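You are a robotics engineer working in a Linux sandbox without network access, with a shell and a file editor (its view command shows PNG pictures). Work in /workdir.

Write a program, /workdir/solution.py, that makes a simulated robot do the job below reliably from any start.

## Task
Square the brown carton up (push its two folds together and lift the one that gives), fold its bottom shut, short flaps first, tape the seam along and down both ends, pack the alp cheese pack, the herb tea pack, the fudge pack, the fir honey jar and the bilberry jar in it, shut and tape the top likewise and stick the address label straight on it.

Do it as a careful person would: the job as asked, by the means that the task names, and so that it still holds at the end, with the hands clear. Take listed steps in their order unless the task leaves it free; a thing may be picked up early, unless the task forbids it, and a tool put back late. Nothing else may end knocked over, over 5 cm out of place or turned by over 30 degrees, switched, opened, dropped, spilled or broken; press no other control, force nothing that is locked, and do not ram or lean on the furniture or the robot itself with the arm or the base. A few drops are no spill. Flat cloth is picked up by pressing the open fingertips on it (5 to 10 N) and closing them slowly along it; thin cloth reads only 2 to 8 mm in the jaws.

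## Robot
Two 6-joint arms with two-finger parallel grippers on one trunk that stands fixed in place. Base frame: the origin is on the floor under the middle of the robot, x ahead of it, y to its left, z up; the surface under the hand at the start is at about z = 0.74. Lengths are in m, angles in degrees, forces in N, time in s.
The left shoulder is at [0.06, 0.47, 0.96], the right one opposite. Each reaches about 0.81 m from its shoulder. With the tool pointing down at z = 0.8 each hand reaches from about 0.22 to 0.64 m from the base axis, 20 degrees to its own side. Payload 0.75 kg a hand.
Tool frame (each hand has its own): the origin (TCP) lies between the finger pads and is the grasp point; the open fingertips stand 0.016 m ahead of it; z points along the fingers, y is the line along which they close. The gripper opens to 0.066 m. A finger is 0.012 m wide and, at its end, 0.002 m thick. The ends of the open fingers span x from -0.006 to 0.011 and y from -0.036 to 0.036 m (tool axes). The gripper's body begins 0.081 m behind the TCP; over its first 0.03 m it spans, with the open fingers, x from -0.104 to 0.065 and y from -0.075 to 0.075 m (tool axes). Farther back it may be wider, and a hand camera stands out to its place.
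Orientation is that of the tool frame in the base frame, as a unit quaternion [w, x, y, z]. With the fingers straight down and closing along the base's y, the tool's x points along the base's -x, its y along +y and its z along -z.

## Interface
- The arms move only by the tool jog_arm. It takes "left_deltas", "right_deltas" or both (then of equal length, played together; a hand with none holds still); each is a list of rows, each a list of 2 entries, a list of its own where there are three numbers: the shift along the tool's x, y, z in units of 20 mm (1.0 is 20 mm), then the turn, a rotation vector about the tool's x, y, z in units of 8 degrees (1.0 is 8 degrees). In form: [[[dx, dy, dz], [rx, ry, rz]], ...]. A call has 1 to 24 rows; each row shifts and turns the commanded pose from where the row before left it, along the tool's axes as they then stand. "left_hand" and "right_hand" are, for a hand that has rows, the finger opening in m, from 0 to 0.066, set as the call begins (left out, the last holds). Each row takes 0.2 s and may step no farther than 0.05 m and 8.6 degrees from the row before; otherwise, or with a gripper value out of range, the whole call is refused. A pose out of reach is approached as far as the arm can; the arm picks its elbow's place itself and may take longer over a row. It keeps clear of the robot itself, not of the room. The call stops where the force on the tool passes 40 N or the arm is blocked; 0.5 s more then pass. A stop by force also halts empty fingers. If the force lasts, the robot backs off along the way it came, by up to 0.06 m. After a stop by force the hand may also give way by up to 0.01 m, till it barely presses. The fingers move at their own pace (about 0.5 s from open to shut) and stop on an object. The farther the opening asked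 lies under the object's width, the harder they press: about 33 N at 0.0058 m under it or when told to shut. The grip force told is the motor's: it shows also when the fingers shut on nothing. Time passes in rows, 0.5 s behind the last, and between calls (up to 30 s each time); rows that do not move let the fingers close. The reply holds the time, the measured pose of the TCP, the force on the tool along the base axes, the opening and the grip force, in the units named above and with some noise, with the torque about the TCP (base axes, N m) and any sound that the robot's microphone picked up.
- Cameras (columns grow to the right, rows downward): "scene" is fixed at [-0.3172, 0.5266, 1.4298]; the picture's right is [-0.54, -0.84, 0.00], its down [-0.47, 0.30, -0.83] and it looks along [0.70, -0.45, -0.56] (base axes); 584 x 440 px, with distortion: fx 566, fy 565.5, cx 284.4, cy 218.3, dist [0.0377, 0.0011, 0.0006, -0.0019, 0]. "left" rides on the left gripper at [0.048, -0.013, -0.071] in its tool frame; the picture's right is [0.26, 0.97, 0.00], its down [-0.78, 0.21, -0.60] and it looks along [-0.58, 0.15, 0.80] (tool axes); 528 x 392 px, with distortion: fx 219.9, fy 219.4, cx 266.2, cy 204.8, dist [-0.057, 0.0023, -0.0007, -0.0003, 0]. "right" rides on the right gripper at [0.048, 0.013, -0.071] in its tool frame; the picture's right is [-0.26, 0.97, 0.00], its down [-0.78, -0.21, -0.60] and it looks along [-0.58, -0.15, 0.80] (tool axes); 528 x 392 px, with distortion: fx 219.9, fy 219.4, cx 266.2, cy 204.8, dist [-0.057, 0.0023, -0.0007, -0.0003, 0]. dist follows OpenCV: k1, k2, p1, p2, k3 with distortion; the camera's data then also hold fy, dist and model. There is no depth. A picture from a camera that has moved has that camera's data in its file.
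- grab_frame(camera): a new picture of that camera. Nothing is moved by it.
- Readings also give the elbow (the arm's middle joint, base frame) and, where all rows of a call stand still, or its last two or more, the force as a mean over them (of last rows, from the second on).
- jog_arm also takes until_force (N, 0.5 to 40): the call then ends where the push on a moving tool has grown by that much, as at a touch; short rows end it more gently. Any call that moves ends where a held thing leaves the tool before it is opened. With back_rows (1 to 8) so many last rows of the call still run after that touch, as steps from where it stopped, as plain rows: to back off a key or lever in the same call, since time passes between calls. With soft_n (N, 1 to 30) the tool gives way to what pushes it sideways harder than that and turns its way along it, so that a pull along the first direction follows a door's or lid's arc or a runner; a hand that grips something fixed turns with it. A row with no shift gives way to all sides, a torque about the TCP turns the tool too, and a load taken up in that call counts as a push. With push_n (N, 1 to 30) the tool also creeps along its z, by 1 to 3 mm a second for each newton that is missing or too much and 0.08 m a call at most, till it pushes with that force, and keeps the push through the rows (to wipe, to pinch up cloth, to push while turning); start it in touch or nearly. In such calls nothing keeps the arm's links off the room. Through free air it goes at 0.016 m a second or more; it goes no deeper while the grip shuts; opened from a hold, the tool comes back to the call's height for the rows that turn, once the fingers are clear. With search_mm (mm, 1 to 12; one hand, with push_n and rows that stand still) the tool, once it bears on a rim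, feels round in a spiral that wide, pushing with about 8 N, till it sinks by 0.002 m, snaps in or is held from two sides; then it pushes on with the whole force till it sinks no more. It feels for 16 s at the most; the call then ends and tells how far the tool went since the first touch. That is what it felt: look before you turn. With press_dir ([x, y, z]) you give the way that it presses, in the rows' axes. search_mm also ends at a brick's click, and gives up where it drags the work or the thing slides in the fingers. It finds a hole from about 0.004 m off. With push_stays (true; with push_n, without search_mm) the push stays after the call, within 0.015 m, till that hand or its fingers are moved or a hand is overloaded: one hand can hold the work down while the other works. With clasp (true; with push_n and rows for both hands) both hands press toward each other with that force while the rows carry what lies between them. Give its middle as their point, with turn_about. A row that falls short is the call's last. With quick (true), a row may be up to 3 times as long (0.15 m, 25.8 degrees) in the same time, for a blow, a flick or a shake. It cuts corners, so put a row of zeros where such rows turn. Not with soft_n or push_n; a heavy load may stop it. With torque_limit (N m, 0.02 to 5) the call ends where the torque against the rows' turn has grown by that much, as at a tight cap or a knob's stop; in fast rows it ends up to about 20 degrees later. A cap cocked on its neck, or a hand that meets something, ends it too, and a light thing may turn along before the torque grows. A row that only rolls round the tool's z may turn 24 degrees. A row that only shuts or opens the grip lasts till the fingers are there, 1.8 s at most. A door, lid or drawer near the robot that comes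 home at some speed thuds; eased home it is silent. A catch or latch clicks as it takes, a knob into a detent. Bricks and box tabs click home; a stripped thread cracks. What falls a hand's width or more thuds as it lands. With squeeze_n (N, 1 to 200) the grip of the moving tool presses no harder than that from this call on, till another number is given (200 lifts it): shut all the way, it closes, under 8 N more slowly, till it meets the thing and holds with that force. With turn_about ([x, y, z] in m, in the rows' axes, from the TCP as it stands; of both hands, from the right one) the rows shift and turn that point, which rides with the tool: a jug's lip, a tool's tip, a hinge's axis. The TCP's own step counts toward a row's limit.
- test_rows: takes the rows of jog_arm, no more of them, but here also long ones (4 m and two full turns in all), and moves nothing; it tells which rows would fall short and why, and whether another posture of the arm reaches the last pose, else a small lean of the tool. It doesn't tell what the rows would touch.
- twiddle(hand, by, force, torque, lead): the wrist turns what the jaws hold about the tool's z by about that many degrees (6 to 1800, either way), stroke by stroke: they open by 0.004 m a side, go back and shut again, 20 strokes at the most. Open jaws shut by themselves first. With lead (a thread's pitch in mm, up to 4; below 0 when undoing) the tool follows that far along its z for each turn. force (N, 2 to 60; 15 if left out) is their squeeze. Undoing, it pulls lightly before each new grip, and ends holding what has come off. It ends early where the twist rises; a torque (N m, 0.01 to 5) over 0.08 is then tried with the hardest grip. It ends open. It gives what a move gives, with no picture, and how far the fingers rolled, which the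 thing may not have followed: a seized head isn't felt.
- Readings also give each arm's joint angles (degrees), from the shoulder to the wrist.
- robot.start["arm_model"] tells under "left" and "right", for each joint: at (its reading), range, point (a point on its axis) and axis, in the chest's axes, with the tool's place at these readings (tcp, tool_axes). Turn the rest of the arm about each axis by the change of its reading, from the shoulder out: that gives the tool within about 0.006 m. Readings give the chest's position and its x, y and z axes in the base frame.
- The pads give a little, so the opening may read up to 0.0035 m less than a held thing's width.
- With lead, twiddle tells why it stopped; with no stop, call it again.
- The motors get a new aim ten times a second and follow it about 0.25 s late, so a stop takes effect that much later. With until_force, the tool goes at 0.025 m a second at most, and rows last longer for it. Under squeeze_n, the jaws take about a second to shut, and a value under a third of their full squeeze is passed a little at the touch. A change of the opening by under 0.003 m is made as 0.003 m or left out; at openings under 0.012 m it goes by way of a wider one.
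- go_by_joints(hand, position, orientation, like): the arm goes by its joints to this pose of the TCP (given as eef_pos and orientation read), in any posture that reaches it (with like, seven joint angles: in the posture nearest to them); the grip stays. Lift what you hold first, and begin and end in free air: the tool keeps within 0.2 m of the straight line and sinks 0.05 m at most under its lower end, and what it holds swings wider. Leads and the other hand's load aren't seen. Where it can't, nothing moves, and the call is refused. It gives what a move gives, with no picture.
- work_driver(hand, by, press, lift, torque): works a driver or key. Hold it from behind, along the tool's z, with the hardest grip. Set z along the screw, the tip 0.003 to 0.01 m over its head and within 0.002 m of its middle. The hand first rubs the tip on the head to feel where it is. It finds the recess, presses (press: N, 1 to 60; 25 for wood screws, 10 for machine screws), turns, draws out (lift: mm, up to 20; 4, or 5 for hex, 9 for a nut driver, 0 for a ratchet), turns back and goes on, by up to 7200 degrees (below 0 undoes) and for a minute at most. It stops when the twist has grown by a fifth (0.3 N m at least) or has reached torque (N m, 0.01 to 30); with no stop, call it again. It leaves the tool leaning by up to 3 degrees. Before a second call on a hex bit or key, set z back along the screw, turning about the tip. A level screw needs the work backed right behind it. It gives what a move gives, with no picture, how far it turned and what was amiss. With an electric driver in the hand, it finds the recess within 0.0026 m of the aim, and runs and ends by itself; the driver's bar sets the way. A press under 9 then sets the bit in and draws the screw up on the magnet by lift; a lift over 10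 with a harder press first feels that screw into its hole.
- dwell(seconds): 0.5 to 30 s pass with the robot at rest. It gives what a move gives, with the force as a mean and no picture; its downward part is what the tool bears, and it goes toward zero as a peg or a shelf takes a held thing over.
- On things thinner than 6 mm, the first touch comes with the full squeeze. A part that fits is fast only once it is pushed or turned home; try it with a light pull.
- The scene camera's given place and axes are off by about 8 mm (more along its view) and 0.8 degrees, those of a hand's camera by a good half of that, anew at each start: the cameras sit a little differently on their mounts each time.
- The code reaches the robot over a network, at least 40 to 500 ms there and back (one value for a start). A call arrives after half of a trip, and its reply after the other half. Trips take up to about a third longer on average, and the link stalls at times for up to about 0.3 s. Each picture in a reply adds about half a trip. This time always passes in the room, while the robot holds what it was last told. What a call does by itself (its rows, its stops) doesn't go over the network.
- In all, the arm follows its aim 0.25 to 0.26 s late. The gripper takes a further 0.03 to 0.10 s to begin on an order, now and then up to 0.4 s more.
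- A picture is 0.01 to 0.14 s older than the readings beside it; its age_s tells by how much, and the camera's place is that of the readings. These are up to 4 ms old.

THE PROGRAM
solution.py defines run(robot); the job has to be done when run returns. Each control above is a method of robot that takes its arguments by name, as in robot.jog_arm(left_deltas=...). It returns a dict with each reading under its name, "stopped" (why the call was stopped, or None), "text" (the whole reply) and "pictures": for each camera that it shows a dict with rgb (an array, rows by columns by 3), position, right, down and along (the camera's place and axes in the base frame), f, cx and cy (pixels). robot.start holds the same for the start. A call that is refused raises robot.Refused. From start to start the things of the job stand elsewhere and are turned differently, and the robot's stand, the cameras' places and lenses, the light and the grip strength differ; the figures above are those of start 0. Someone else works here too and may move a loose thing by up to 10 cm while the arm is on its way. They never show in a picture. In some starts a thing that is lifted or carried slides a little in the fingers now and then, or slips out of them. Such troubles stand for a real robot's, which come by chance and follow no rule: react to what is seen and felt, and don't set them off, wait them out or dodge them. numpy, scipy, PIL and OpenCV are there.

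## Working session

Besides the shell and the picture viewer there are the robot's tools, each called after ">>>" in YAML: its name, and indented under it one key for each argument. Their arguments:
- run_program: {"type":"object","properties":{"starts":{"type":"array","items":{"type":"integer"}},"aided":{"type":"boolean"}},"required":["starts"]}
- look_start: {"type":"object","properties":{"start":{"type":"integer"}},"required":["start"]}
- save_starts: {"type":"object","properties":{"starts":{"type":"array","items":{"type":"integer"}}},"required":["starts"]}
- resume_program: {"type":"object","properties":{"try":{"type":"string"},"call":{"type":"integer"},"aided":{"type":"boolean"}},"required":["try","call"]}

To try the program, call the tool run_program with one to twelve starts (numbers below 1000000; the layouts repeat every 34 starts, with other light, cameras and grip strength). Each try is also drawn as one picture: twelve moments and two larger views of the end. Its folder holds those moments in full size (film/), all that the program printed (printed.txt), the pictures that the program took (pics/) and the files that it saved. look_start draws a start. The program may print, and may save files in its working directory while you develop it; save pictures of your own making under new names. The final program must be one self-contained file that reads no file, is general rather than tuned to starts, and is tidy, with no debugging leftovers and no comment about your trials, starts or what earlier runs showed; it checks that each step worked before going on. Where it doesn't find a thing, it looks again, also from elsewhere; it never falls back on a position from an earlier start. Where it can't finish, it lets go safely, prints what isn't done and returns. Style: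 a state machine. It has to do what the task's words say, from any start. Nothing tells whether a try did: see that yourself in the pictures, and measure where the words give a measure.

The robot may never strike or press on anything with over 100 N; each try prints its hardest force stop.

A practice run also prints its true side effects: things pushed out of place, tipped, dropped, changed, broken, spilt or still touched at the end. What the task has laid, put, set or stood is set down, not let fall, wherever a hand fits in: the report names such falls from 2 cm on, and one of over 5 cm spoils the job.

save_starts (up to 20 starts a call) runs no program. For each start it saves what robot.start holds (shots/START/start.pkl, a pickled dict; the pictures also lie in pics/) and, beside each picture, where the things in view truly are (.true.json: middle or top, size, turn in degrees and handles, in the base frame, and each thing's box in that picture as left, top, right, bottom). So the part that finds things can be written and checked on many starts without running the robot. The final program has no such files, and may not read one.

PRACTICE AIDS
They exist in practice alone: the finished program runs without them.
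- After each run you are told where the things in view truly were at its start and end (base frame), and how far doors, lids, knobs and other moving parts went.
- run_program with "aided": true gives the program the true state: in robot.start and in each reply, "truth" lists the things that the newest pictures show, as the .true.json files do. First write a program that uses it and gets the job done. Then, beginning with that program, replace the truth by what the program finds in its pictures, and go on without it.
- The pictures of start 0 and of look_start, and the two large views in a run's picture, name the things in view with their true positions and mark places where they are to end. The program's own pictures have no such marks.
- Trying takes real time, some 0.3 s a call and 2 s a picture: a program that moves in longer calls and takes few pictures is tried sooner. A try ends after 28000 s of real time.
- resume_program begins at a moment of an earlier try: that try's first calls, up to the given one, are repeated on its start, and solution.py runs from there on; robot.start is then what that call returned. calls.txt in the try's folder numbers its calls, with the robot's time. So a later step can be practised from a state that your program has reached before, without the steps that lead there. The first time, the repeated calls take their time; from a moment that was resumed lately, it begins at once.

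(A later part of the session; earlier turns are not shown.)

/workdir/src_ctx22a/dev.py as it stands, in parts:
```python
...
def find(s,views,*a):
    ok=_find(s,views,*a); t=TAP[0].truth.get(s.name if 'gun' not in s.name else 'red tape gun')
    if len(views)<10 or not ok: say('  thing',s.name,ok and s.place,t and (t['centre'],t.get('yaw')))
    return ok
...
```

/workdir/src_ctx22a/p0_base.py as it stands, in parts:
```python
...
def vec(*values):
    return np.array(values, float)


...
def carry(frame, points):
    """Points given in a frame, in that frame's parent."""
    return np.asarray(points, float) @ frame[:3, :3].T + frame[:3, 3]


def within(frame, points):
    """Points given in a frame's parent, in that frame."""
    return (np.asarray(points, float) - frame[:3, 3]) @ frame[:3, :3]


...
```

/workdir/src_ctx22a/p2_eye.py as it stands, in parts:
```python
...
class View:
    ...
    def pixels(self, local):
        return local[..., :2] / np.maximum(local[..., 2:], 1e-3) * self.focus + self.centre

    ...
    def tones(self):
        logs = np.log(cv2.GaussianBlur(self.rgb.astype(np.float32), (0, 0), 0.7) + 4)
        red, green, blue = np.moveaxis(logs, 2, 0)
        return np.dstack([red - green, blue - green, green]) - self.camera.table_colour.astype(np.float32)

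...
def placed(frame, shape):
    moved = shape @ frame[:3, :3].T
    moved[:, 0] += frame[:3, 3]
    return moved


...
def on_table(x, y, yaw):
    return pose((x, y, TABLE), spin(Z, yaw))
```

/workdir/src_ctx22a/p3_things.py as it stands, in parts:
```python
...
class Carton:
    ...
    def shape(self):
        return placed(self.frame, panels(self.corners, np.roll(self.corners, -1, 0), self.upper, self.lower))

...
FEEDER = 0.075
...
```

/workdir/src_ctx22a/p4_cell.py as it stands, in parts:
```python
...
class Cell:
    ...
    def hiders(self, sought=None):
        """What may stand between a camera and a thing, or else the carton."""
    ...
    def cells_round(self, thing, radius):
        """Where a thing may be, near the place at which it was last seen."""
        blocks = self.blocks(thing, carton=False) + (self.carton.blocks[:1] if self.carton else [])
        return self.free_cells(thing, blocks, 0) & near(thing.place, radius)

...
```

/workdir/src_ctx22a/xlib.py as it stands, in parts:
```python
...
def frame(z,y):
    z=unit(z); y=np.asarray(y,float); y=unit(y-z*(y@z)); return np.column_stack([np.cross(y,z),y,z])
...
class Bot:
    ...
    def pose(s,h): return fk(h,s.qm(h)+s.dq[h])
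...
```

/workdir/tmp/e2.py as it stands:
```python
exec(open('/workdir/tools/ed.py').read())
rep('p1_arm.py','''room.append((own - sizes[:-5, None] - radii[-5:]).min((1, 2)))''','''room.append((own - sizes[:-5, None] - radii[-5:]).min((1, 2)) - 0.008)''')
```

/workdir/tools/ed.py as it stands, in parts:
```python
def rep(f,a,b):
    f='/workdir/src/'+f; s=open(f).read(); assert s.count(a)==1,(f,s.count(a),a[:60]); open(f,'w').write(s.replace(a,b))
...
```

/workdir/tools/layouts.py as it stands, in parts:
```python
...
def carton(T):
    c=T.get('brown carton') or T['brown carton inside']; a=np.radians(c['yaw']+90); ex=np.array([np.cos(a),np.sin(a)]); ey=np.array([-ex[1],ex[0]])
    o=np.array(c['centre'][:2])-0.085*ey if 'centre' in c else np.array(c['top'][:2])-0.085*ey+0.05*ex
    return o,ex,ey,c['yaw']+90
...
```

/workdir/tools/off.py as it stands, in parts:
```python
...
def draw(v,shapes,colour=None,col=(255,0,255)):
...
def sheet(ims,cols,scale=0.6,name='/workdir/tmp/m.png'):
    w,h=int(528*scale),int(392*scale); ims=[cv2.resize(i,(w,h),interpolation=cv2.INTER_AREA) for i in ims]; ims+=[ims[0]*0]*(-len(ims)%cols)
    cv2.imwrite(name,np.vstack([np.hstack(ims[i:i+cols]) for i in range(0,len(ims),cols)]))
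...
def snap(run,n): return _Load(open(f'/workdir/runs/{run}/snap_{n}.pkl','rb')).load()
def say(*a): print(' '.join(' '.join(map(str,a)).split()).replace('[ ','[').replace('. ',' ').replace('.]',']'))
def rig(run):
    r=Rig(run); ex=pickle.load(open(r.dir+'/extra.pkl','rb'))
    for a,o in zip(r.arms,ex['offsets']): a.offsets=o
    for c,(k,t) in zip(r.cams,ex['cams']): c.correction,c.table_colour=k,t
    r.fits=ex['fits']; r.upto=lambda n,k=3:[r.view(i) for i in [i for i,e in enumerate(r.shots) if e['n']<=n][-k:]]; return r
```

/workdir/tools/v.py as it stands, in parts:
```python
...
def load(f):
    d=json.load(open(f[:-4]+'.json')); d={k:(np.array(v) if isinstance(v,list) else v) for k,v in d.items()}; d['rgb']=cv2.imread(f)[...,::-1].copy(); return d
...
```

View /workdir/tmp/m.png

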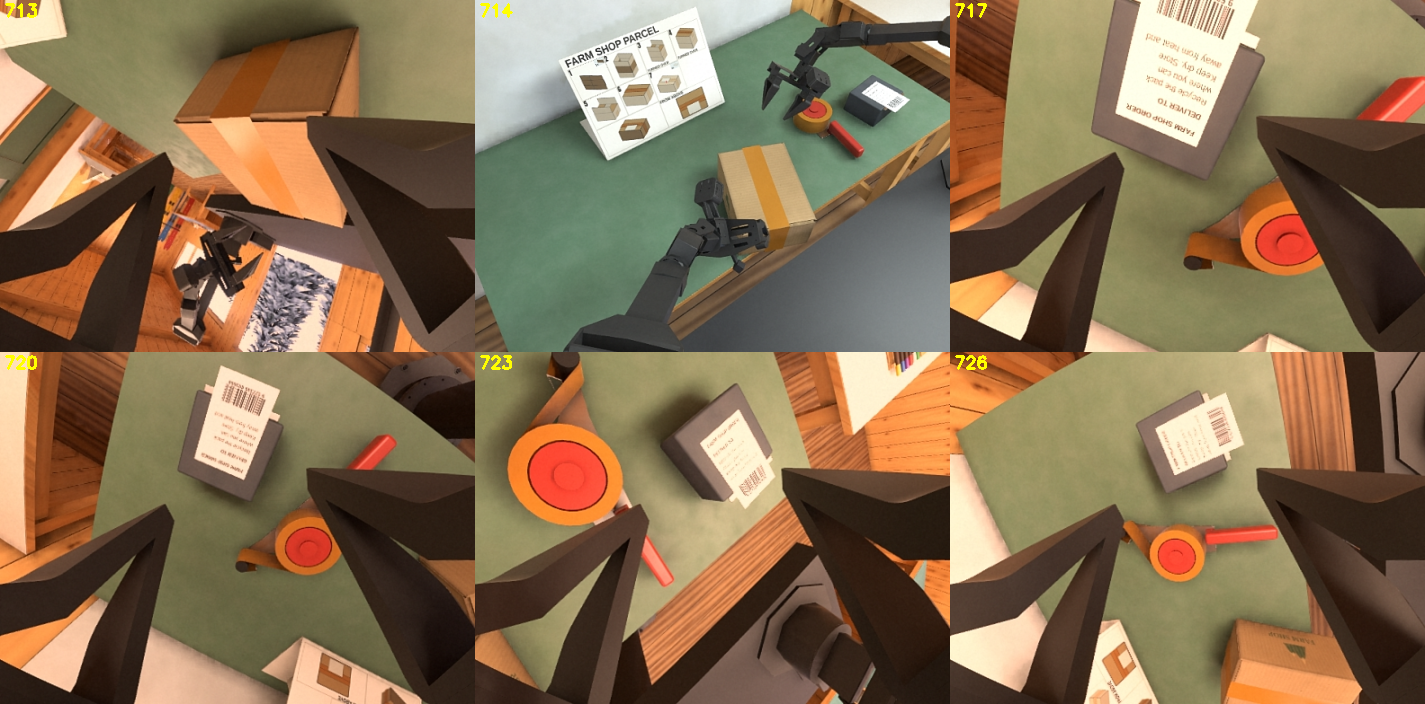

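```bash
cd /workdir; cat src/p2_eye.py
```

```text
# ---------------------------------------------------------------- seeing

# Colours as ranges of log(R/G), log(B/G) and log(G), each measured from the colour of the table.
COLOURS = {
    "table": ((-0.1, -0.1, -1.5), (0.11, 0.1, 0.8)),
    "card": ((0.3, -2.5, -1.6), (1.25, 0.05, 1.2)),
    "yellow": ((0.12, -3, -1.2), (0.6, -0.3, 1.5)),
    "red": ((0.52, -0.16, -2), (3, 0.5, 1)),
    "orange": ((0.53, -3, -2), (3, -0.17, 1)),
    "green": ((-1, -1, -1.5), (0.1, -0.08, 1)),
    "white": ((0.1, 0, 0.08), (0.42, 0.45, 2)),
}


class Camera:
    def __init__(self, name, arm=None):
        self.name, self.arm = name, arm
        self.correction = np.zeros(6)       # how it sits off its given place: a shift and a rotation vector
        self.table_colour = np.zeros(3)


def nudge(error):
    return pose(error[:3], rotation(error[3:]))


class View:
    """An undistorted picture, where it was taken from, and which parts of it the arms hide."""

    def __init__(self, camera, picture, arms, gaps):
        self.camera = camera
        self.focus = vec(picture["f"], picture.get("fy", picture["f"]))
        self.centre = vec(picture["cx"], picture["cy"])
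        matrix = np.eye(3)
        matrix[[0, 1], [0, 1]], matrix[:2, 2] = self.focus, self.centre
        self.rgb = cv2.undistort(np.ascontiguousarray(picture["rgb"]), matrix, vec(*picture.get("dist", [0] * 5)))
        self.mount = pose(picture["position"], Rotation.from_matrix(
            np.column_stack([picture["right"], picture["down"], picture["along"]])).as_matrix())
        if camera.arm:
            self.read = camera.arm.read
            self.mount = np.linalg.inv(camera.arm.tool(self.read)) @ self.mount
        hidden = cv2.dilate((self.rgb.max(2) == 0).astype(np.uint8), np.ones((3, 3)))
        for arm, gap in zip(arms, gaps):
            self.blank_out(hidden, arm, gap)
        self.open = (hidden == 0).astype(np.float32)
        self.brightness = np.log(self.rgb.sum(2) + 30.0).astype(np.float32)
        self.roughness = cv2.morphologyEx(cv2.GaussianBlur(self.brightness, (0, 0), 0.8), cv2.MORPH_GRADIENT, np.ones((3, 3)))
        self.maps = {}

    def blank_out(self, hidden, arm, gap):
        if arm is self.camera.arm:
            for side in (-1, 1):
                outline = [(a * width, side * (gap / 2 + y), z) for z, width, thick in FINGER_OUTLINE
                           for a in (-1, 1) for y in (-0.003, thick)]
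                local = within(self.mount, outline)
                local[:, 2] = np.maximum(local[:, 2], 0.004)
                cv2.fillConvexPoly(hidden, cv2.convexHull(self.pixels(local).astype(np.int32)), 1)
            return
        centres, radii = arm.balls(arm.read + arm.offsets, gap, NO_LOAD)
        for point, radius in zip(within(self.frame(), centres[0]), radii + 0.012):
            if point[2] > 0.03:
                size = self.focus[0] * radius * np.linalg.norm(point) / point[2] ** 2
                cv2.circle(hidden, self.pixels(point).astype(int).tolist(), int(min(size, 300)), 1, -1)

    def frame(self, offsets=None, correction=None):
        camera = self.camera
        placed = self.mount @ nudge(camera.correction if correction is None else correction)
        if camera.arm:
            return camera.arm.tool(self.read + (camera.arm.offsets if offsets is None else offsets)) @ placed
        return placed

    def pixels(self, local):
        return local[..., :2] / np.maximum(local[..., 2:], 1e-3) * self.focus + self.centre

    def rays(self, pixels):
        return np.column_stack([(pixels - self.centre) / self.focus, np.ones(len(pixels))])

    @staticmethod
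    def sample(image, pixels):
        return map_coordinates(image, [pixels[..., 1], pixels[..., 0]], order=1)

    def tones(self):
        logs = np.log(cv2.GaussianBlur(self.rgb.astype(np.float32), (0, 0), 0.7) + 4)
        red, green, blue = np.moveaxis(logs, 2, 0)
        return np.dstack([red - green, blue - green, green]) - self.camera.table_colour.astype(np.float32)

    def likeness(self, colour):
        """How well each pixel fits a named colour, from 0 to 1."""
        if colour == "anything" and colour not in self.maps:
            self.maps[colour] = cv2.morphologyEx(1 - self.likeness("table"), cv2.MORPH_CLOSE, np.ones((5, 5)))
        if colour not in self.maps:
            low, high = np.array(COLOURS[colour], np.float32)
            tones = self.tones()
            inside = np.minimum(tones - low, high - tones) / np.array([0.12, 0.12, 0.3], np.float32)
            self.maps[colour] = np.clip(inside.min(2) + 0.5, 0, 1)
        return self.maps[colour]

    def shows(self, local):
        """Whether points before the camera are in plain view."""
        return (self.sample(self.open, self.pixels(local)) > 0.9) & (local[..., 2] > 0.03)

    def seen(self, colour, points):
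        """The likeness at points in the room, and whether each of them is in plain view."""
        local = within(self.frame(), points)
        return self.sample(self.likeness(colour), self.pixels(local)), self.shows(local)


FINGER_OUTLINE = [(0.019, 0.011, 0.005), (-0.04, 0.032, 0.028), (-0.058, 0.034, 0.03)]


def balance(camera, views):
    """Learns the colour of the table in a camera's pictures, against which all other colours are judged."""
    camera.table_colour = np.zeros(3)
    tones = np.concatenate([view.tones()[view.open > 0][::7] for view in views if view.camera is camera])
    camera.table_colour = np.median(tones[(tones[:, 0] + tones[:, 1] < -0.28) & (tones[:, 2] > 3.7)], 0)


# A shape is an array of parallelograms, each given by a corner and the two sides that leave it.

def placed(frame, shape):
    moved = shape @ frame[:3, :3].T
    moved[:, 0] += frame[:3, 3]
    return moved


def plate(low, high):
    """A level rectangle at the height of high."""
    return np.array([[(low[0], low[1], high[2]), (high[0] - low[0], 0, 0), (0, high[1] - low[1], 0)]], float)


def cuboid(low, high):
    low, sides = vec(*low), np.diag(vec(*high) - low)
    return np.array([(low + far * sides[k], sides[k - 1], sides[k - 2]) for k in range(3) for far in (0, 1)])


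def disc(x, y, z, radius):
    rim = np.array([(x, y, z) + radius * 1.013 * heading(a) for a in np.arange(17) * 22.5])
    return np.array([(rim[k], rim[k + 1] - rim[k], rim[k + 9] - rim[k]) for k in range(8)])


def cylinder(radius, low, high):
    rim = np.array([radius * 1.013 * heading(a) + low * Z for a in np.arange(17) * 22.5])
    return np.concatenate([disc(0, 0, high, radius), [(a, b - a, (high - low) * Z) for a, b in zip(rim, rim[1:])]])


def first_hit(shape, rays):
    """The depth at which each ray from the origin first meets a shape."""
    corner, a, b = shape[:, 0], shape[:, 1], shape[:, 2]
    normal = np.cross(a, b)
    scale = (normal * normal).sum(1, keepdims=True)
    depth = (corner * normal).sum(1) / (rays @ normal.T + 1e-15)
    hit = depth > 0
    for dual in np.cross(b, normal) / scale, np.cross(normal, a) / scale:
        hit &= np.abs(depth * (rays @ dual.T) - (corner * dual).sum(1) - 0.5) <= 0.5
    return np.where(hit, depth, np.inf).min(1)


def rim_marks(shape, spacing):
    """Marks along the sides of all faces: the face, and the weights of its corner and sides for place and way."""
    faces, places, ways = [], [], []
    for face, sides in enumerate(np.linalg.norm(shape[:, 1:], axis=2)):
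        for k, far in itertools.product((0, 1), (0, 1)):
            count = int(sides[k] / spacing) + 1
            weights = np.ones((count, 3))
            weights[:, 1 + k], weights[:, 2 - k] = (np.arange(count) + 0.5) / count, far
            faces += [face] * count
            places.append(weights)
            ways += [np.eye(3)[1 + k]] * count
    return np.array(faces), np.vstack(places), np.array(ways)


def edges_in_sight(view, frame, shape, marks, hiders=(), creases=False):
    """The marks on a shape's outline (and creases): their numbers, their places before the camera, their
    outward normals in the picture, and which of them are on the outline."""
    faces, places, ways = marks
    shape = placed(np.linalg.inv(frame), shape)
    local = np.einsum("nk,nkj->nj", places, shape[faces])
    pixels = view.pixels(local)
    way = view.pixels(local + 0.001 * unit(np.einsum("nk,nkj->nj", ways, shape[faces]))) - pixels
    index = np.flatnonzero((local[:, 2] > 0.04)
                           & (np.linalg.norm(way, axis=1) > 0.0003 * view.focus[0] / np.abs(local[:, 2])))
    depth, pixels, normals = local[index, 2], pixels[index], unit(way[index])[:, ::-1] * (1, -1)
    ahead, behind = (np.isfinite(first_hit(shape, view.rays(pixels + k * normals))) for k in (0.7, -0.7))
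    normals[ahead] *= -1
    outline = ahead != behind
    keep = outline & np.isinf(first_hit(shape, view.rays(pixels + 3.5 * normals)))
    if creases:
        keep |= ahead & behind & (first_hit(shape, view.rays(pixels)) > depth - 0.008)
    if len(hiders):
        nearer = [first_hit(placed(np.linalg.inv(frame), hiders), view.rays(pixels + k * normals)) for k in (-3, 3)]
        keep &= np.minimum(*nearer) > depth
    return index[keep], local[index[keep]], normals[keep], outline[keep]


def outline_score(views, colour, shape, shifts):
    """For each of several shifts of a shape, how well the colour lies inside its outline and not outside."""
    score = 0
    for view in views:
        frame = view.frame()
        _, local, normals, _ = edges_in_sight(view, frame, shape, rim_marks(shape, 0.025))
        points, outward = carry(frame, local) + shifts[:, None], normals @ frame[:3, :2].T
        (inner, inner_clear), (outer, outer_clear) = (view.seen(colour, points + k * outward) for k in (-0.012, 0.012))
        score = score + ((1.3 * inner - outer - 0.3) * inner_clear * outer_clear).sum(1)
    return score


def face_score(view, shape, face):
    """How well a picture bears out a face of a shape: edges along its free sides speak for it, edges within it against."""
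    frame, marks = view.frame(), rim_marks(shape, 0.006)
    marks = [part[(marks[0] == face) & (marks[1][:, 2] > 0.3)] for part in marks]
    _, local, normals, _ = edges_in_sight(view, frame, shape, marks, creases=True)
    lines = view.pixels(local)[:, None] + np.arange(-3, 4)[:, None] * normals[:, None]
    levels = view.sample(view.brightness, lines)[(view.sample(view.open, lines) > 0.9).all(1)]
    sides = np.abs(levels[:, 2:] - levels[:, :-2]).max(1, initial=0)
    shape = placed(np.linalg.inv(frame), shape)
    local = vec(*itertools.product([1], np.linspace(0.05, 0.95, 12), np.linspace(0.25, 0.9, 5))) @ shape[face]
    pixels = view.pixels(local)
    shown = view.shows(local) & (first_hit(shape, view.rays(pixels)) > local[:, 2] - 0.008)
    inside = view.sample(view.roughness, pixels[shown])
    return np.minimum(sides / 0.2, 1).sum() - 0.55 * len(sides) - 0.35 * np.minimum(inside / 0.2, 1).sum()


def find_edges(view, frame, shape, marks, colour, reach, hiders, creases):
    """Pairs the marks in view with edges in a picture.

    Returns their numbers, their normals, how far out each one's edge lies, the trust in that, and which are outline.
    """
    index, local, normals, outline = edges_in_sight(view, frame, shape, marks, hiders, creases)
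    keep = view.sample(view.open, view.pixels(local)) > 0.9
    index, depth, pixels, normals, outline = (a[keep] for a in (index, local[:, 2], view.pixels(local), normals, outline))
    if not len(index):
        return index, normals, np.zeros(0), np.zeros(0), outline
    span = int(np.clip(reach * view.focus[0] / np.median(depth), 3, 45))
    steps = np.arange(-span - 3, span + 4)
    lines = pixels[:, None] + steps[:, None] * normals[:, None]
    like, clear = view.sample(view.likeness(colour), lines), view.sample(view.open, lines) > 0.9
    rgb = np.stack([view.sample(view.rgb[..., k].astype(np.float32), lines) for k in range(3)], -1) + 10
    slope = np.linalg.norm(rgb[:, 2:] - rgb[:, :-2], axis=2) / np.linalg.norm(rgb[:, 1:-1], axis=2)
    inner, outer = (like[:, :-6] + like[:, 1:-5]) / 2, (like[:, 5:-1] + like[:, 6:]) / 2
    strength = np.minimum(slope[:, 2:-2] / 0.15, 1)
    trust = np.maximum(outline[:, None] * (inner - outer) * np.sqrt(strength), creases * 0.6 * strength * inner * outer)
    trust *= clear[:, :-6] & clear[:, 6:] & (slope[:, 2:-2] >= np.maximum(slope[:, 1:-3], slope[:, 3:-1]))
    best = np.argmax(trust * (1 - 0.5 * (steps[3:-3] / span) ** 2) * (1 + slope[:, 2:-2]), 1)
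    rows = np.arange(len(index))
    before, peak, after = (slope[rows, best + k] for k in (1, 2, 3))
    offsets = steps[best + 3] + np.clip(0.5 * (after - before) / (2 * peak - before - after + 1e-6), -0.5, 0.5)
    return index, normals, offsets, np.where(trust[rows, best] > 0.25, trust[rows, best], 0), outline


@dataclass
class Fit:
    values: np.ndarray
    spread: np.ndarray      # the standard deviation of each value
    support: float          # the share of the outline in view that lies on an edge
    marks: int              # how many marks of the outline are in view


SLACK = vec(0.002, 0.002, 0.002, 0.35, 0.35, 0.35)


def fit(views, model, colour, start, spread, reach=0.03, spacing=0.008, hiders=(), creases=False, place=None):
    """Finds the values for which the shape model(values) best matches the edges in some views.

    start and spread are what is known beforehand, and reach is how far off the shape may be at first.
    place(view, values) gives the cameras' poses where those are sought too. Each view may also slip a little.
    """
    values, spread = vec(*start), vec(*spread)
    slips = np.zeros((len(views), 6))
    marks = faces, places, _ = rim_marks(model(values), spacing)
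    for span in np.r_[np.geomspace(reach, 0.003, 3 + int(reach / 0.008)), 0.003]:
        trials = values + np.vstack([np.zeros(len(values)), np.diag(spread * 0.01)])
        shapes = np.array([model(trial) for trial in trials])
        stiffness, pull = np.eye(len(values)), (start - values) / spread
        found, outline_marks, updates = 0, 0, []
        for view, slip in zip(views, slips):
            frames = np.array([place(view, trial) for trial in trials] if place else [view.frame()]) @ nudge(slip)
            index, normals, offsets, trust, outline = find_edges(view, frames[0], shapes[0], marks, colour, span,
                                                                 hiders, creases and span < 0.012)
            points = np.einsum("nk,tnkj->tnj", places[index], shapes[:, faces[index]])
            local = (points - frames[:, None, :3, 3]) @ frames[:, :3, :3]
            local = np.concatenate([local, [within(nudge(step), local[0]) for step in np.diag(SLACK * 0.01)]])
            pixels = view.pixels(local)
            slopes = ((pixels[1:] - pixels[0]) * normals).sum(2) / 0.01
            tolerance = np.maximum(0.4 * span * view.focus[0] / local[0, :, 2], 0.8)
            weights = trust / (1 + (offsets / tolerance) ** 2) ** 2 / (2 * tolerance ** 2)
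            normal, right = (slopes * weights) @ slopes.T, (slopes * weights) @ offsets
            own = np.linalg.inv(normal[-6:, -6:] + np.eye(6))
            coupling, own_pull = normal[:-6, -6:], right[-6:] - slip / SLACK
            stiffness += normal[:-6, :-6] - coupling @ own @ coupling.T
            pull += right[:-6] - coupling @ own @ own_pull
            updates.append((own, coupling, own_pull))
            found += (outline & (trust > 0) & (np.abs(offsets) < 2)).sum()
            outline_marks += outline.sum()
        step = np.linalg.solve(stiffness, pull)
        values = values + step * spread
        slips += [own @ (own_pull - step @ coupling) * SLACK for own, coupling, own_pull in updates]
    return Fit(values, np.sqrt(np.diag(np.linalg.inv(stiffness))) * spread, found / (outline_marks + 10), outline_marks)


CELL = 0.005
GRID = np.stack(np.meshgrid(np.arange(0.05, 0.86, CELL), np.arange(-0.8, 0.8, CELL), 0, indexing="ij"), -1)[:, :, 0]
EVERYWHERE = np.ones(GRID.shape[:2], bool)


def plan_view(views, colour, height, region=EVERYWHERE):
    """The likeness to a colour over cells of a level grid, as all views that see each cell agree on it."""
    points = GRID[region] + height * Z
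    total, count = 0, 0
    for view in views:
        like, clear = view.seen(colour, points)
        weight = clear * unit(points - view.frame()[:3, 3])[:, 2] ** 4
        total, count = total + weight * like, count + weight
    plan = np.zeros(region.shape, np.float32)
    plan[region] = total / (count + 0.02)
    return plan


def spot(views, colour, outline, shape, yaws, border, region=EVERYWHERE):
    """Where a shape's footprint best covers a colour with none of it around: x, y, yaw and a score up to 1."""
    corners = shape[:, None, 0] + vec((0, 0), (1, 0), (1, 1), (0, 1)) @ shape[:, 1:]
    size = int((np.linalg.norm(corners[..., :2], axis=-1).max() + border) / CELL) + 1
    cells = cv2.dilate(np.uint8(region), np.ones((2 * size + 1,) * 2)) > 0
    tinted, solid = (plan_view(views, name, TABLE + shape[:, 0, 2].max(), cells) for name in (colour, outline))
    like = np.minimum(cv2.dilate(tinted, np.ones((5, 5))), solid)
    best = np.zeros(4)
    for yaw in yaws:
        inside = np.zeros((2 * size + 1,) * 2, np.uint8)
        for face in (corners @ spin(Z, yaw).T)[..., 1::-1] / CELL + size:
            cv2.fillConvexPoly(inside, np.round(face).astype(np.int32), 1)
        around = cv2.dilate(inside, np.ones((3, 3)), iterations=int(border / CELL)) - inside
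        kernel = (inside / inside.sum() - around / around.sum()).astype(np.float32)
        score = cv2.filter2D(like, -1, kernel, borderType=cv2.BORDER_CONSTANT) * region
        cell = np.unravel_index(score.argmax(), score.shape)
        if score[cell] > best[3]:
            best = vec(*GRID[cell][:2], yaw, score[cell])
    return best


def on_table(x, y, yaw):
    return pose((x, y, TABLE), spin(Z, yaw))
```

```bash
cd /workdir; cat src/p8_label.py; cat src/p9_job.py
```

```text
# ---------------------------------------------------------------- labelling

LABEL_PLACE = vec(0, 0.04, TOP)
LABEL_BALLS = vec(*itertools.product((-0.03, 0.03), (-0.015, 0.015), (-0.01,), (0.04,)))


def pinch_point(yaw):
    """Where the label is taken: near one of the two corners that stand out from the feeder."""
    return vec(-0.046, -0.019 * np.sign(yaw), 0)


def pinching(yaw, pitch, roll):
    """The right hand at a corner of the label, in the label's frame."""
    return at_tip(pinch_point(yaw), spin(Z, yaw) @ spin(Y, pitch) @ axes_from(X, Z) @ spin(Z, roll))


def laid(yaw):
    """The label's frame on the carton, turned so that the corner in the hand lies toward the right arm."""
    return pose(LABEL_PLACE, spin(Z, 180 * (yaw > 0)))


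class Label(Pack):
    """The steps that bring the address label from its feeder onto the carton."""

    pinch = None            # the hand's yaw, pitch and roll on the label, while it holds that
    pinched_at = None       # the hand's pose as it took it

    def peel_label(self):
        body, right, label = self.body, self.right, self.label
        self.find_thing(label, right)
        frame = label.frame @ pose(FEEDER * Z)

        def way(*option):
            grip = frame @ pinching(*option)
            return [shifted(grip, -0.035 * heading(label.place[2] + option[0])), grip] + [
                shifted(grip, frame[:3, :3] @ (ahead, 0, up))
                for ahead, up in ((0, 0.01), (0.003, 0.025), (0.01, 0.045), (0.025, 0.07), (0.04, 0.1), (0.04, 0.16))]

        def dislike(yaw, pitch, roll):
            laying = self.carton.frame @ laid(yaw) @ pinching(yaw, pitch - 15, roll)
            cost = self.rate(right, [[shifted(laying, 0.1 * Z), laying]], self.blocks(carton=False), gap=0)[0][0]
            return cost + abs(abs(yaw) - 65) / 30 + (pitch - 35) / 20 + 0.3 * (yaw > 0)

        options = itertools.product((-65, -50, -75, -35, 65, 50, 75, 35), (35, 45), ROLLS)
        pinch = self.choose(right, way, options, self.blocks(label), dislike, gap=0.03)
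        say('pinch', pinch)
        poses = way(*pinch)
        self.approach({right: poses[0]}, {right: 0.03}, {right: 0.06 * Z}, lambda: self.confirm_thing(label))
        body.trim(right)
        body.move({right: poses[1]}, step=0.008)
        body.grip(right, 0)
        body.move({right: poses[2:]}, step=0.008)
        self.pinch, self.pinched_at = pinch, poses[1]
        right.hold(np.linalg.inv(pinching(*pinch)), LABEL_BALLS, 0, 60)

    def release_label(self):
        self.pinch = None
        self.right.hold()

    def return_label(self):
        """Lays the label back on its feeder."""
        self.approach({self.right: shifted(self.pinched_at, 0.005 * Z)}, {}, {self.right: 0.1 * Z}, step=0.008)
        self.body.grip(self.right, 0.012)
        self.release_label()
        self.body.move({self.right: self.right.target @ pose(-0.08 * Z)}, step=0.008)

    def sight_label(self, grip):
        """Sees the label hang from the right hand over the carton. Tells how it has slid in the fingers."""
        frame = self.right.where @ np.linalg.inv(grip)
        views = self.look(frame[:3, 3] - 0.05 * Z, 0.25, {self.left: range(90, 181, 15)}, elevations=(50, 65))

        def slid(x, y, twist, *droop):
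            return pose(corner + (x, y, 0), rotation(droop) @ spin(Z, twist)) @ pose(-corner)

        corner, sag = pinch_point(self.pinch[0]), 32 * heading(0.88 * self.pinch[0] + 90)
        result = max((fit(views, lambda values: placed(frame @ slid(*values), LABEL), "white", np.r_[0, 0, twist, sag],
                          (0.005, 0.005, 8, 10, 10, 1e-3), 0.02, 0.005) for twist in (0, -18, 18)),
                     key=lambda result: result.support)
        say('hanging', result.values, round(result.support, 2), true_label(self))
        if result.support < 0.25:
            self.release_label()
            raise Trouble("the label is not in the hand", then="peel_label")
        return slid(*result.values[:3], 0, 0, 0)

    def stick_label(self):
        """Lays the label on, and holds it down with the left hand while the right one draws out from under it."""
        body, right = self.body, self.right
        if self.pinch is None:
            return
        self.inspect(0.02, 1)
        yaw, pitch, roll = self.pinch
        frame, grip = self.carton.frame @ laid(yaw), pinching(yaw, pitch - 15, roll)
        self.travel({right: shifted(frame @ grip, 0.1 * Z)})
        hand = frame @ np.linalg.inv(self.sight_label(grip)) @ grip
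        self.confirm_carton()
        body.move({right: shifted(hand, 0.06 * Z)})
        body.trim(right)
        body.move({right: shifted(hand, 0.006 * Z)}, step=0.006)
        self.release_label()
        self.press_down([at_tip(carry(laid(yaw), 0.035 * X), leaning(lean, toward) @ spin(Z, roll))
                         for lean in (35, 25, 45) for toward in (-60, -30) for roll in ROLLS], 0, 5, right.balls(right.aim))
        body.grip(right, 0.012)
        back = -heading(azimuth(hand[:3, 2]))
        body.move({right: [shifted(hand, 0.008 * Z + 0.015 * back), shifted(hand, 0.008 * Z + 0.06 * back),
                           shifted(hand, 0.05 * Z + 0.1 * back)]}, step=0.006)
        self.lift_left()

    def find_label(self):
        """Where the label lies on the carton: how far along and across the seam, and its turn."""
        views = self.inspect(0.02, 1)

        def lying_on_top(values):
            return placed(self.carton.frame @ pose((*values[:2], TOP), spin(Z, values[2])), LABEL)

        result = fit(views, lying_on_top, "white", (*LABEL_PLACE[:2], 0), (0.02, 0.02, 12), 0.03, 0.005)
        say('label', result.values, round(result.support, 2), true_label(self))
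        if result.support < 0.25:
            raise Trouble("the label does not show on the carton", then="peel_label")
        return result.values

    def press_label(self):
        """Dabs the label down all over, since a rub would drag the carton along, and checks how it lies."""
        body, right = self.body, self.right
        along, across, turn = self.find_label()
        frame = self.carton.frame @ pose((along, across, TOP), spin(Z, turn))
        self.travel({self.left: RESTING})

        def way(lean, roll):
            return [frame @ at_tip(x * X, spin(Y, lean) @ DOWN @ spin(Z, roll)) for x in (0, 0.023, 0.046, -0.023, -0.046)]

        dabs = way(*self.choose(right, way, itertools.product((0, 15, 30), ROLLS), self.blocks(carton=False), gap=0.05))
        self.approach({right: shifted(dabs[0], 0.012 * Z)}, {right: 0.015}, {right: 0.05 * Z}, self.confirm_carton)
        for gap in 0.015, 0.052:
            body.grip(right, gap)
            for dab in dabs:
                body.move({right: [shifted(dab, 0.012 * Z), shifted(dab, 0.002 * Z)]}, step=0.012, rest=0)
                body.stay(right, rows=2, rest=2, push={right: -4 * Z})
                body.move({right: shifted(dab, 0.012 * Z)}, rows=2, rest=0, push={right: 0 * Z})
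        body.move({right: shifted(right.target, 0.06 * Z)})
        turn = self.find_label()[2]
        if abs(turn) > 8:
            print(f"Not done: the label is on, but askew by {abs(turn):.0f} degrees.")


# ---------------------------------------------------------------- the state machine

# Each state is a method, which may name the state to go on with. Otherwise the next one in this table follows.
STATES = {
    "survey": "find the things on the table",
    "gather": "bring the goods within easy reach",
    "make_room": "make room for squaring",
    "square": "square the carton up",
    "true_up": "make its walls stay square",
    "stand_up": "stand it on end",
    "fold_short_flaps": "fold the short flaps",
    "fold_long_flaps": "fold the long flaps",
    "place_for_taping": "place the carton for taping",
    "fetch_gun": "take up the tape gun",
    "tape": "tape the seam",
    "return_gun": "put the tape gun back",
    "check_tape": "check the tape",
    "turn_over": "turn the carton over",
    "align": "place it for packing",
    "splay": "open its top",
    "pick": "take up the goods",
    "put": "pack the goods",
    "peel_label": "peel the label off",
    "stick_label": "stick the label on",
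    "press_label": "press the label down",
    "tidy_gun": "leave the tape gun where it belongs",
    "rest": "take the hands clear",
}
# After trouble a state is tried again, but after these the carton has to be sought first.
RECOVERIES = {"square": "make_room", "stand_up": "find_fallen", "turn_over": "find_turned",
              "fold_short_flaps": "bring_back", "fold_long_flaps": "bring_back"}
TRIES = 4
SLIPS = 20                  # so many things may slip out of the hands before that counts against the tries


class Job(Label):
    def __init__(self, robot):
        super().__init__(robot)
        self.state = self.task = "survey"
        self.failures, self.slips = Counter(), 0

    def step(self):
        """Runs one state. After trouble the hands withdraw, and the robot looks afresh and tries again."""
        order = [*STATES, "done"]
        stage = self.state, self.upright, self.packed
        self.task, self.attempt = self.state if self.state in STATES else self.task, self.failures[stage]
        try:
            self.state = getattr(self, self.state)() or order[order.index(self.state) + 1]
        except (Trouble, self.robot.Refused) as trouble:
            print(f"While trying to {STATES[self.task]}: {trouble}.")
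            say('TROUBLE', [(f.name, f.lineno) for f in traceback.extract_tb(trouble.__traceback__)][1:4])
            slipped = self.withdraw()
            self.slips += slipped
            self.failures[stage] += not slipped or self.slips > SLIPS
            if self.failures[stage] >= TRIES:
                self.state = "give_up"
            else:
                self.state = getattr(trouble, "then", None) or RECOVERIES.get(self.state, self.state)

    def withdraw(self):
        """Lets go of all that the hands aren't meant to hold and backs them off. Tells whether a load has left them."""
        body, loads = self.body, sum(len(arm.load) for arm in self.arms)
        with suppress(Trouble, self.robot.Refused):
            body.move({arm: arm.where for arm in self.arms}, rows=2, rest=3, push=dict.fromkeys(self.arms, 0 * Z))
        if self.taken and not self.holds_thing():
            self.lose_thing()
        if self.held is not None and not self.holds_gun():
            self.lose_gun()
        for arm in self.arms:
            if not len(arm.load) and arm.gap <= 0.02 and body.opening(arm) > 0.0005:
                with suppress(Trouble, self.robot.Refused):
                    body.grip(arm, min(body.opening(arm) + 0.015, OPEN))
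        goals = {arm: self.way_out(arm) for arm in self.arms}
        for arms in self.arms, [self.left], [self.right]:
            with suppress(Trouble, self.robot.Refused):
                body.move({arm: goals[arm] for arm in arms}, step=0.012)
        return sum(len(arm.load) for arm in self.arms) < loads

    def way_out(self, arm):
        """A pose a little back and up for a hand that is close to something."""
        close = arm.clearance(arm.aim, self.blocks())[0] < 0.05
        poses = [shifted(arm.target, up * Z) @ pose(-back * Z) for back, up in ((0.04, 0.04), (0, 0.05), (0.04, 0))]
        return next((hand for hand in poses if close and arm.joints(hand)[1] > -2), arm.target)

    def rest(self):
        self.travel({arm: RESTING for arm in self.arms}, {arm: OPEN for arm in self.arms if not len(arm.load)})

    def give_up(self):
        """Puts down what the hands hold, takes them clear and tells what is left."""
        for needed, action in ((self.taken, self.put_aside), (self.held is not None, self.return_gun),
                               (self.pinch, self.return_label), (True, self.rest)):
            if needed:
                with suppress(Trouble, self.robot.Refused):
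                    action()
        end = "top" if self.upright else "bottom"
        print(f"Giving up at the carton's {end}, with {self.packed} of {len(self.goods)} goods packed. "
              f"Not done: {STATES[self.task]}, and all that follows it.")
        return "done"


def run(robot):
    job = Job(robot)
    while job.state != "done":
        job.step()
```

```bash
cd /workdir; ls runs/098_start142/*.pkl | tr '\n' ' '; cat > tmp/a1.py <<'E'
exec(open('/workdir/tools/off.py').read())
run='098_start142'
r=rig(run); job=snap(run,689)
say(job.label.place, job.label.yaws, job.edge)
for c in r.cams: say(c.name,c.table_colour,c.correction)
V=r.upto(705,6)
ims=[]
for v in V:
    P=carry(on_table(0.413,-0.53,7)@pose(FEEDER*Z),vec(*itertools.product((-0.05,0.0,0.05),(-0.034,0.034),(0,))))
    u=v.pixels(within(v.frame(),P)).astype(int)
    t=v.tones()
    say(v.camera.name,v.n,[t[y,x].round(2) for x,y in u if 0<=x<t.shape[1] and 0<=y<t.shape[0]][:3])
    ims.append(draw(v,[placed(job.label.frame,job.label.shape)],'white'))
sheet(ims,3,0.8)
E
python3 tmp/a1.py
```

```text
runs/098_start142/extra.pkl runs/098_start142/log.pkl runs/098_start142/shots.pkl runs/098_start142/snap_0.pkl runs/098_start142/snap_121.pkl runs/098_start142/snap_156.pkl runs/098_start142/snap_173.pkl runs/098_start142/snap_177.pkl runs/098_start142/snap_190.pkl runs/098_start142/snap_264.pkl runs/098_start142/snap_273.pkl runs/098_start142/snap_283.pkl runs/098_start142/snap_307.pkl runs/098_start142/snap_331.pkl runs/098_start142/snap_360.pkl runs/098_start142/snap_371.pkl runs/098_start142/snap_392.pkl runs/098_start142/snap_40.pkl runs/098_start142/snap_404.pkl runs/098_start142/snap_420.pkl runs/098_start142/snap_433.pkl runs/098_start142/snap_450.pkl runs/098_start142/snap_461.pkl runs/098_start142/snap_481.pkl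 runs/098_start142/snap_492.pkl runs/098_start142/snap_509.pkl runs/098_start142/snap_532.pkl runs/098_start142/snap_576.pkl runs/098_start142/snap_580.pkl runs/098_start142/snap_593.pkl runs/098_start142/snap_63.pkl runs/098_start142/snap_670.pkl runs/098_start142/snap_679.pkl runs/098_start142/snap_689.pkl runs/098_start142/snap_709.pkl runs/098_start142/snap_728.pkl runs/098_start142/snap_747.pkl runs/098_start142/snap_766.pkl runs/098_start142/snap_768.pkl runs/098_start142/snap_95.pkl runs/098_start142/snap_99.pkl [0.408 -0.523 6.859] range(-60, 61, 6) 0.2699999999999999
left [-0.236 -0.22 4.914] [-0.003 -0.006 -0 -0.346 0.233 0.306]
right [0.039 -0.379 4.958] [0.001 0.002 0.004 -0.346 -0.207 -0.199]
scene [-0.242 -0.212 4.898] [-0.005 0.005 0 -0.24 -0.31 0.194]
right 698 [array([0 , 0.24, 0.56], dtype=float32), array([0.03, 0.21, 0.51], dtype=float32), array([0 , 0.24, 0.56], dtype=float32)]
scene 699 [array([0.23, 0.21, 0.6 ], dtype=float32), array([0.13, 0.1 , -0.53], dtype=float32), array([0.24, 0.21, 0.66], dtype=float32)]
right 701 [array([0 , 0.24, 0.56], dtype=float32), array([0.02, 0.22, 0.5 ], dtype=float32), array([-0 , 0.24, 0.56], dtype=float32)]
scene 702 [array([0.23, 0.21, 0.59], dtype=float32), array([0.14, 0.11, -0.56], dtype=float32), array([0.24, 0.21, 0.66], dtype=float32)]
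right 704 [array([-0.03, 0.24, 0.59], dtype=float32), array([0.04, 0.16, 0.44], dtype=float32), array([-0.04, 0.24, 0.59], dtype=float32)]
scene 705 [array([0.24, 0.21, 0.61], dtype=float32), array([0.14, 0.1 , -0.54], dtype=float32), array([0.24, 0.21, 0.66], dtype=float32)]
```

View /workdir/tmp/m.png

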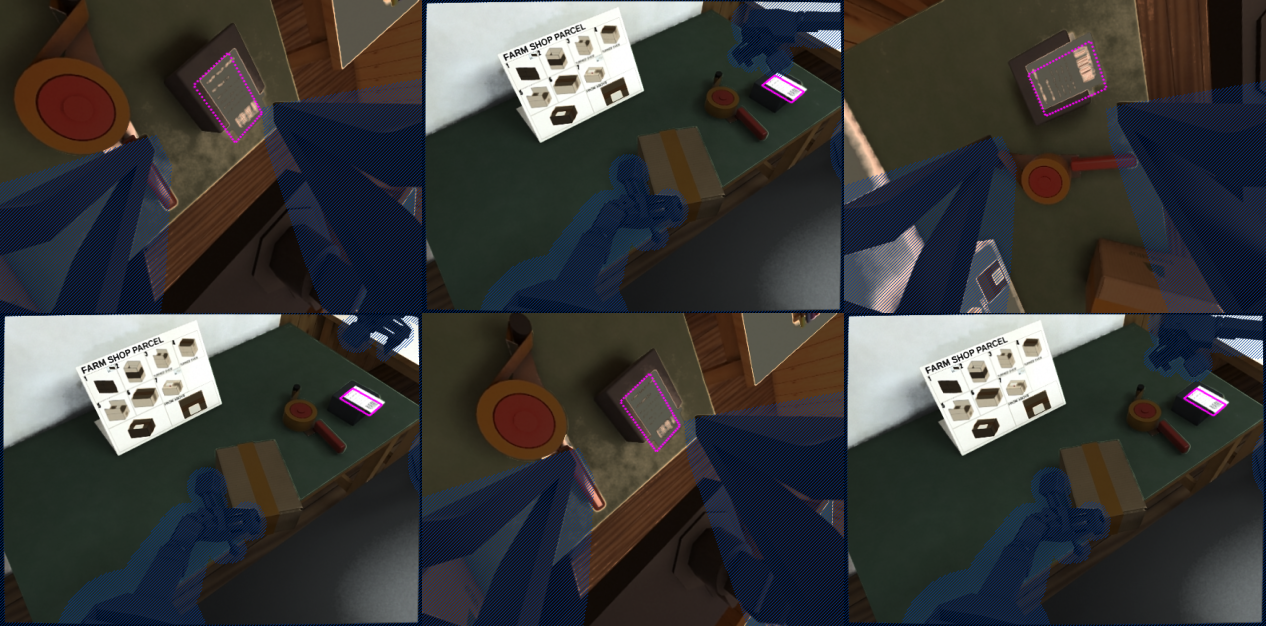

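```bash
cd /workdir; cat > tmp/a2.py <<'E'
import glob,pickle,numpy as np
np.set_printoptions(precision=2,suppress=True,linewidth=200)
S={}
for f in sorted(glob.glob('runs/*/extra.pkl')):
    st=int(f.split('start')[1].split('/')[0])
    try: c=pickle.load(open(f,'rb'))['cams']
    except Exception: continue
    if np.any(c[0][1]): S[st]=np.array([t for _,t in c])
print(len(S))
A=np.array(list(S.values())); K=np.array(list(S))
for cam in range(3):
    for ch in range(3):
        v=A[:,cam,ch]; o=np.argsort(v)
        print('LRS'[cam],ch,'low',[(K[i],round(float(v[i]),2)) for i in o[:4]],'med',round(float(np.median(v)),2),'high',[(K[i],round(float(v[i]),2)) for i in o[-4:]])
E
python3 tmp/a2.py | sed 's/np.int64//g'
```

```text
74
L 0 low [((127), -0.35), ((155), -0.32), ((66), -0.29), ((138), -0.29)] med -0.21 high [((58), -0.15), ((32), -0.15), ((33), -0.15), ((121), -0.13)]
L 1 low [((121), -0.27), ((58), -0.27), ((32), -0.27), ((30), -0.26)] med -0.2 high [((127), -0.14), ((138), -0.13), ((66), -0.12), ((132), -0.1)]
L 2 low [((12), 4.48), ((102), 4.66), ((34), 4.69), ((30), 4.7)] med 4.82 high [((28), 4.98), ((21), 5.0), ((29), 5.01), ((131), 5.03)]
R 0 low [((144), -0.37), ((158), -0.31), ((138), -0.27), ((20), -0.27)] med -0.2 high [((34), -0.14), ((33), -0.14), ((128), -0.12), ((142), 0.04)]
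R 1 low [((142), -0.38), ((32), -0.27), ((30), -0.27), ((128), -0.26)] med -0.2 high [((138), -0.12), ((144), -0.12), ((67), -0.11), ((158), -0.11)]
R 2 low [((34), 4.53), ((124), 4.62), ((15), 4.63), ((141), 4.63)] med 4.82 high [((20), 5.01), ((2), 5.01), ((66), 5.03), ((17), 5.04)]
S 0 low [((20), -0.31), ((132), -0.27), ((158), -0.27), ((11), -0.26)] med -0.22 high [((0), -0.15), ((133), -0.15), ((48), -0.14), ((144), -0.12)]
S 1 low [((30), -0.3), ((58), -0.3), ((48), -0.29), ((0), -0.28)] med -0.21 high [((107), -0.15), ((34), -0.14), ((20), -0.12), ((132), -0.12)]
S 2 low [((130), 4.52), ((35), 4.54), ((5), 4.57), ((132), 4.57)] med 4.75 high [((40), 4.95), ((16), 4.96), ((131), 5.0), ((13), 5.08)]
```

```bash
cd /workdir; cat > tmp/e1.py <<'E'
exec(open('/workdir/tools/ed.py').read())
rep('p2_eye.py','''            inside = np.minimum(tones - low, high - tones) / np.array([0.12, 0.12, 0.3], np.float32)
''','''            burnt_out = 0.22 * np.clip((self.rgb[..., [0, 2, 1]] - np.float32(243)) / 8, 0, 1)     # may truly be brighter
            inside = np.minimum(tones + burnt_out - low, high - tones) / np.array([0.12, 0.12, 0.3], np.float32)
''')
E
python3 tmp/e1.py; cat > tmp/a1.py <<'E'
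exec(open('/workdir/tools/off.py').read())
run='098_start142'
r=rig(run); job=snap(run,689)
V=r.upto(705,10)
ims=[]
for v in V:
    if v.camera.name!='right': continue
    ims.append(draw(v,[placed(job.label.frame,job.label.shape)],'white'))
    p=job.label.place.copy()
    say(v.n, job.label.find([v],job.cells_round(job.label,0.02),job.hiders(job.label),0.95), job.label.place); job.label.place=p
V=r.upto(689,6)
for v in V:
    if v.camera.name=='right': ims.append(draw(v,[job.carton.shape],'card'))
sheet(ims,4,0.66)
E
python3 tmp/a1.py
```

```text
692 True [0.406 -0.534 6.154]
695 True [0.406 -0.534 6.37 ]
698 True [0.409 -0.531 6.267]
701 True [0.407 -0.534 6.381]
704 True [0.41 -0.531 6.19 ]
```

View /workdir/tmp/m.png

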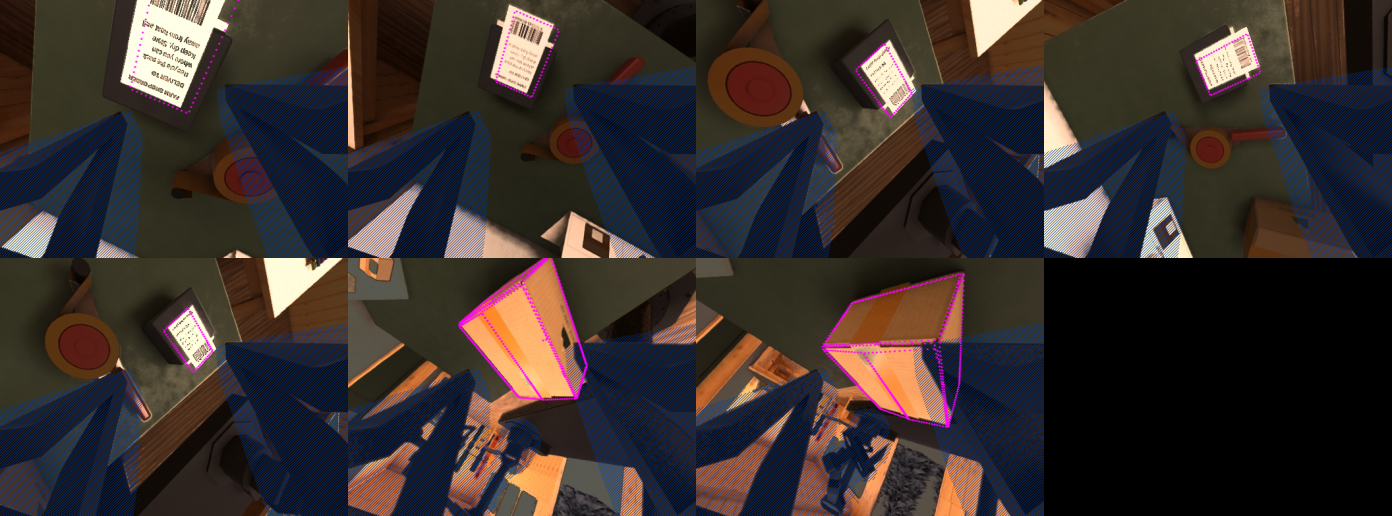

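```bash
cd /workdir; grep -n '"orange"\|"red"\|"yellow"\|"white"\|"green"\|tones()' src/p[4-9]*.py src/p3*.py | cut -c1-170; grep -n "def check_tape" -A48 src/p6_shut.py
```

```text
src/p6_shut.py:51:    pixels, tones = view.pixels(within(view.frame(), spots)), view.tones()
src/p8_label.py:78:        result = max((fit(views, lambda values: placed(frame @ slid(*values), LABEL), "white", np.r_[0, 0, twist, sag],
src/p8_label.py:117:        result = fit(views, lying_on_top, "white", (*LABEL_PLACE[:2], 0), (0.02, 0.02, 12), 0.03, 0.005)
src/p3_things.py:229:    return [pack("alp cheese pack", "yellow", 0.085, 0.052, 0.042), pack("herb tea pack", "green", 0.09, 0.05, 0.045),
src/p3_things.py:230:            pack("fudge pack", "red", 0.08, 0.048, 0.032), jar("fir honey jar", "yellow"), jar("bilberry jar", "white")]
src/p3_things.py:249:    return Thing("tape gun", "red", face, GUN, vec(-0.296, -0.015, 0), vec(0.015, 0.117, 0.058), range(-60, 61, 4),
src/p3_things.py:260:    return Thing("address label", "white", face, face, vec(-0.035, -0.062, 0), vec(0.087, 0.062, FEEDER),
src/p3_things.py:261:                 range(-60, 61, 6), "white")
src/p3_things.py:277:    white = np.uint8((plan_view(views, "white", TABLE + 0.005) > 0.5) & (GRID[..., 0] > beyond) & (np.abs(GRID[..., 1]) < 0.45))
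225:    def check_tape(self):
226-        """Looks at the seam and at both ends. Tape that is missing or broken is laid afresh."""
227-        views = self.inspect(0.02, (1, 6, 1, 6), SHUT)
228-        frame = self.carton.frame
229-        for arm, flap in (self.left, 0), (self.right, 2):
230-            outward = self.carton.outward(flap)
231-            views += self.look(frame[:3, 3] + END * outward + 0.035 * Z, 0.21,
232-                               {arm: azimuth(outward) - vec(48, 35, 20, 0)}, elevations=(28, 38))[:1]
233-        for name, (points, normal) in TAPE_COURSE.items():
234-            contrast = np.fmax.reduce([stripe_contrast(view, frame, points, normal) for view in views])
235-            say(name, (contrast * 100).round())
236-            if np.mean(contrast < 0.06) > 0.1:
237-                raise Trouble(f"there is not enough tape on the {name}", then="place_for_taping")
238-        return "peel_label" if self.upright else None
239-
240-    def roller(self, along, up, tilt):
241-        """The right hand's pose for a stage of the roller."""
242-        aside = self.swerve - wrist_flex(tilt)
243-        return self.carton.frame @ shifted(roller_at(along, up, tilt), aside * Y) @ np.linalg.inv(self.held)
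244-
245-    def sight_gun(self):
246-        """Sees the tape gun and the carton together, so that the roller comes down right on the seam."""
247-        point, seam = carry(self.carton.frame, (-0.14, 0, 0.08)), azimuth(self.carton.frame[:3, 0])
248-        views = self.look(point, 0.3, {self.left: seam - vec(90, 75, 60)}, elevations=(40, 50, 60))
249-        views += self.look(point, 0.3, {self.left: seam - vec(20, 0, -15)}, elevations=(40, 50, 60))[:1]
250-        self.find_carton(views, 0.006, 3, 1, (1, 4, 1, 4), SHUT if self.attempt else ())
251-
252-        def held(values):
253-            return nudge(values[3:]) @ gun_in_hand(values[0], (values[1], 0, values[2]))
254-
255-        fits = [fit(views, lambda values: placed(self.right.where @ held(values), GUN), "anything",
256-                    np.r_[GUN_DROOP + more, np.zeros(8)], (6, 0.012, 0.006, 0.002, 0.002, 0.002, 1, 1, 1), 0.03,
257-                    hiders=self.hiders(self.gun), creases=True) for more in (0, -9, 9, 18)]
258-        result = max(fits, key=lambda found: found.support)
259-        say('gun', result.values, round(result.support, 2), result.marks, true_gun(self))
260-        if result.support < 0.5:
261-            raise Trouble("the tape gun does not show in the hand", then="return_gun" if self.attempt else None)
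262-        self.hold_gun(held(result.values))
263-
264-    def sweep(self, stages):
265-        """The balls that the right arm fills as the roller goes through some stages."""
266-        centres, radii = self.right.balls(self.right.joints([self.roller(*stage) for stage in stages])[0])
267-        return centres.reshape(1, -1, 3), np.tile(radii, len(stages))
268-
269-    def press_down(self, hands, gap, force, other):
270-        """The left hand comes down on the carton's top in the easiest of some poses, given in the carton's frame."""
271-        left, frame = self.left, self.carton.frame
272-        goal = frame @ self.choose(left, lambda hand: [shifted(frame @ hand, 0.06 * Z), frame @ hand], zip(hands),
273-                                   self.blocks(carton=False), gap=gap, other=other)[0]
```

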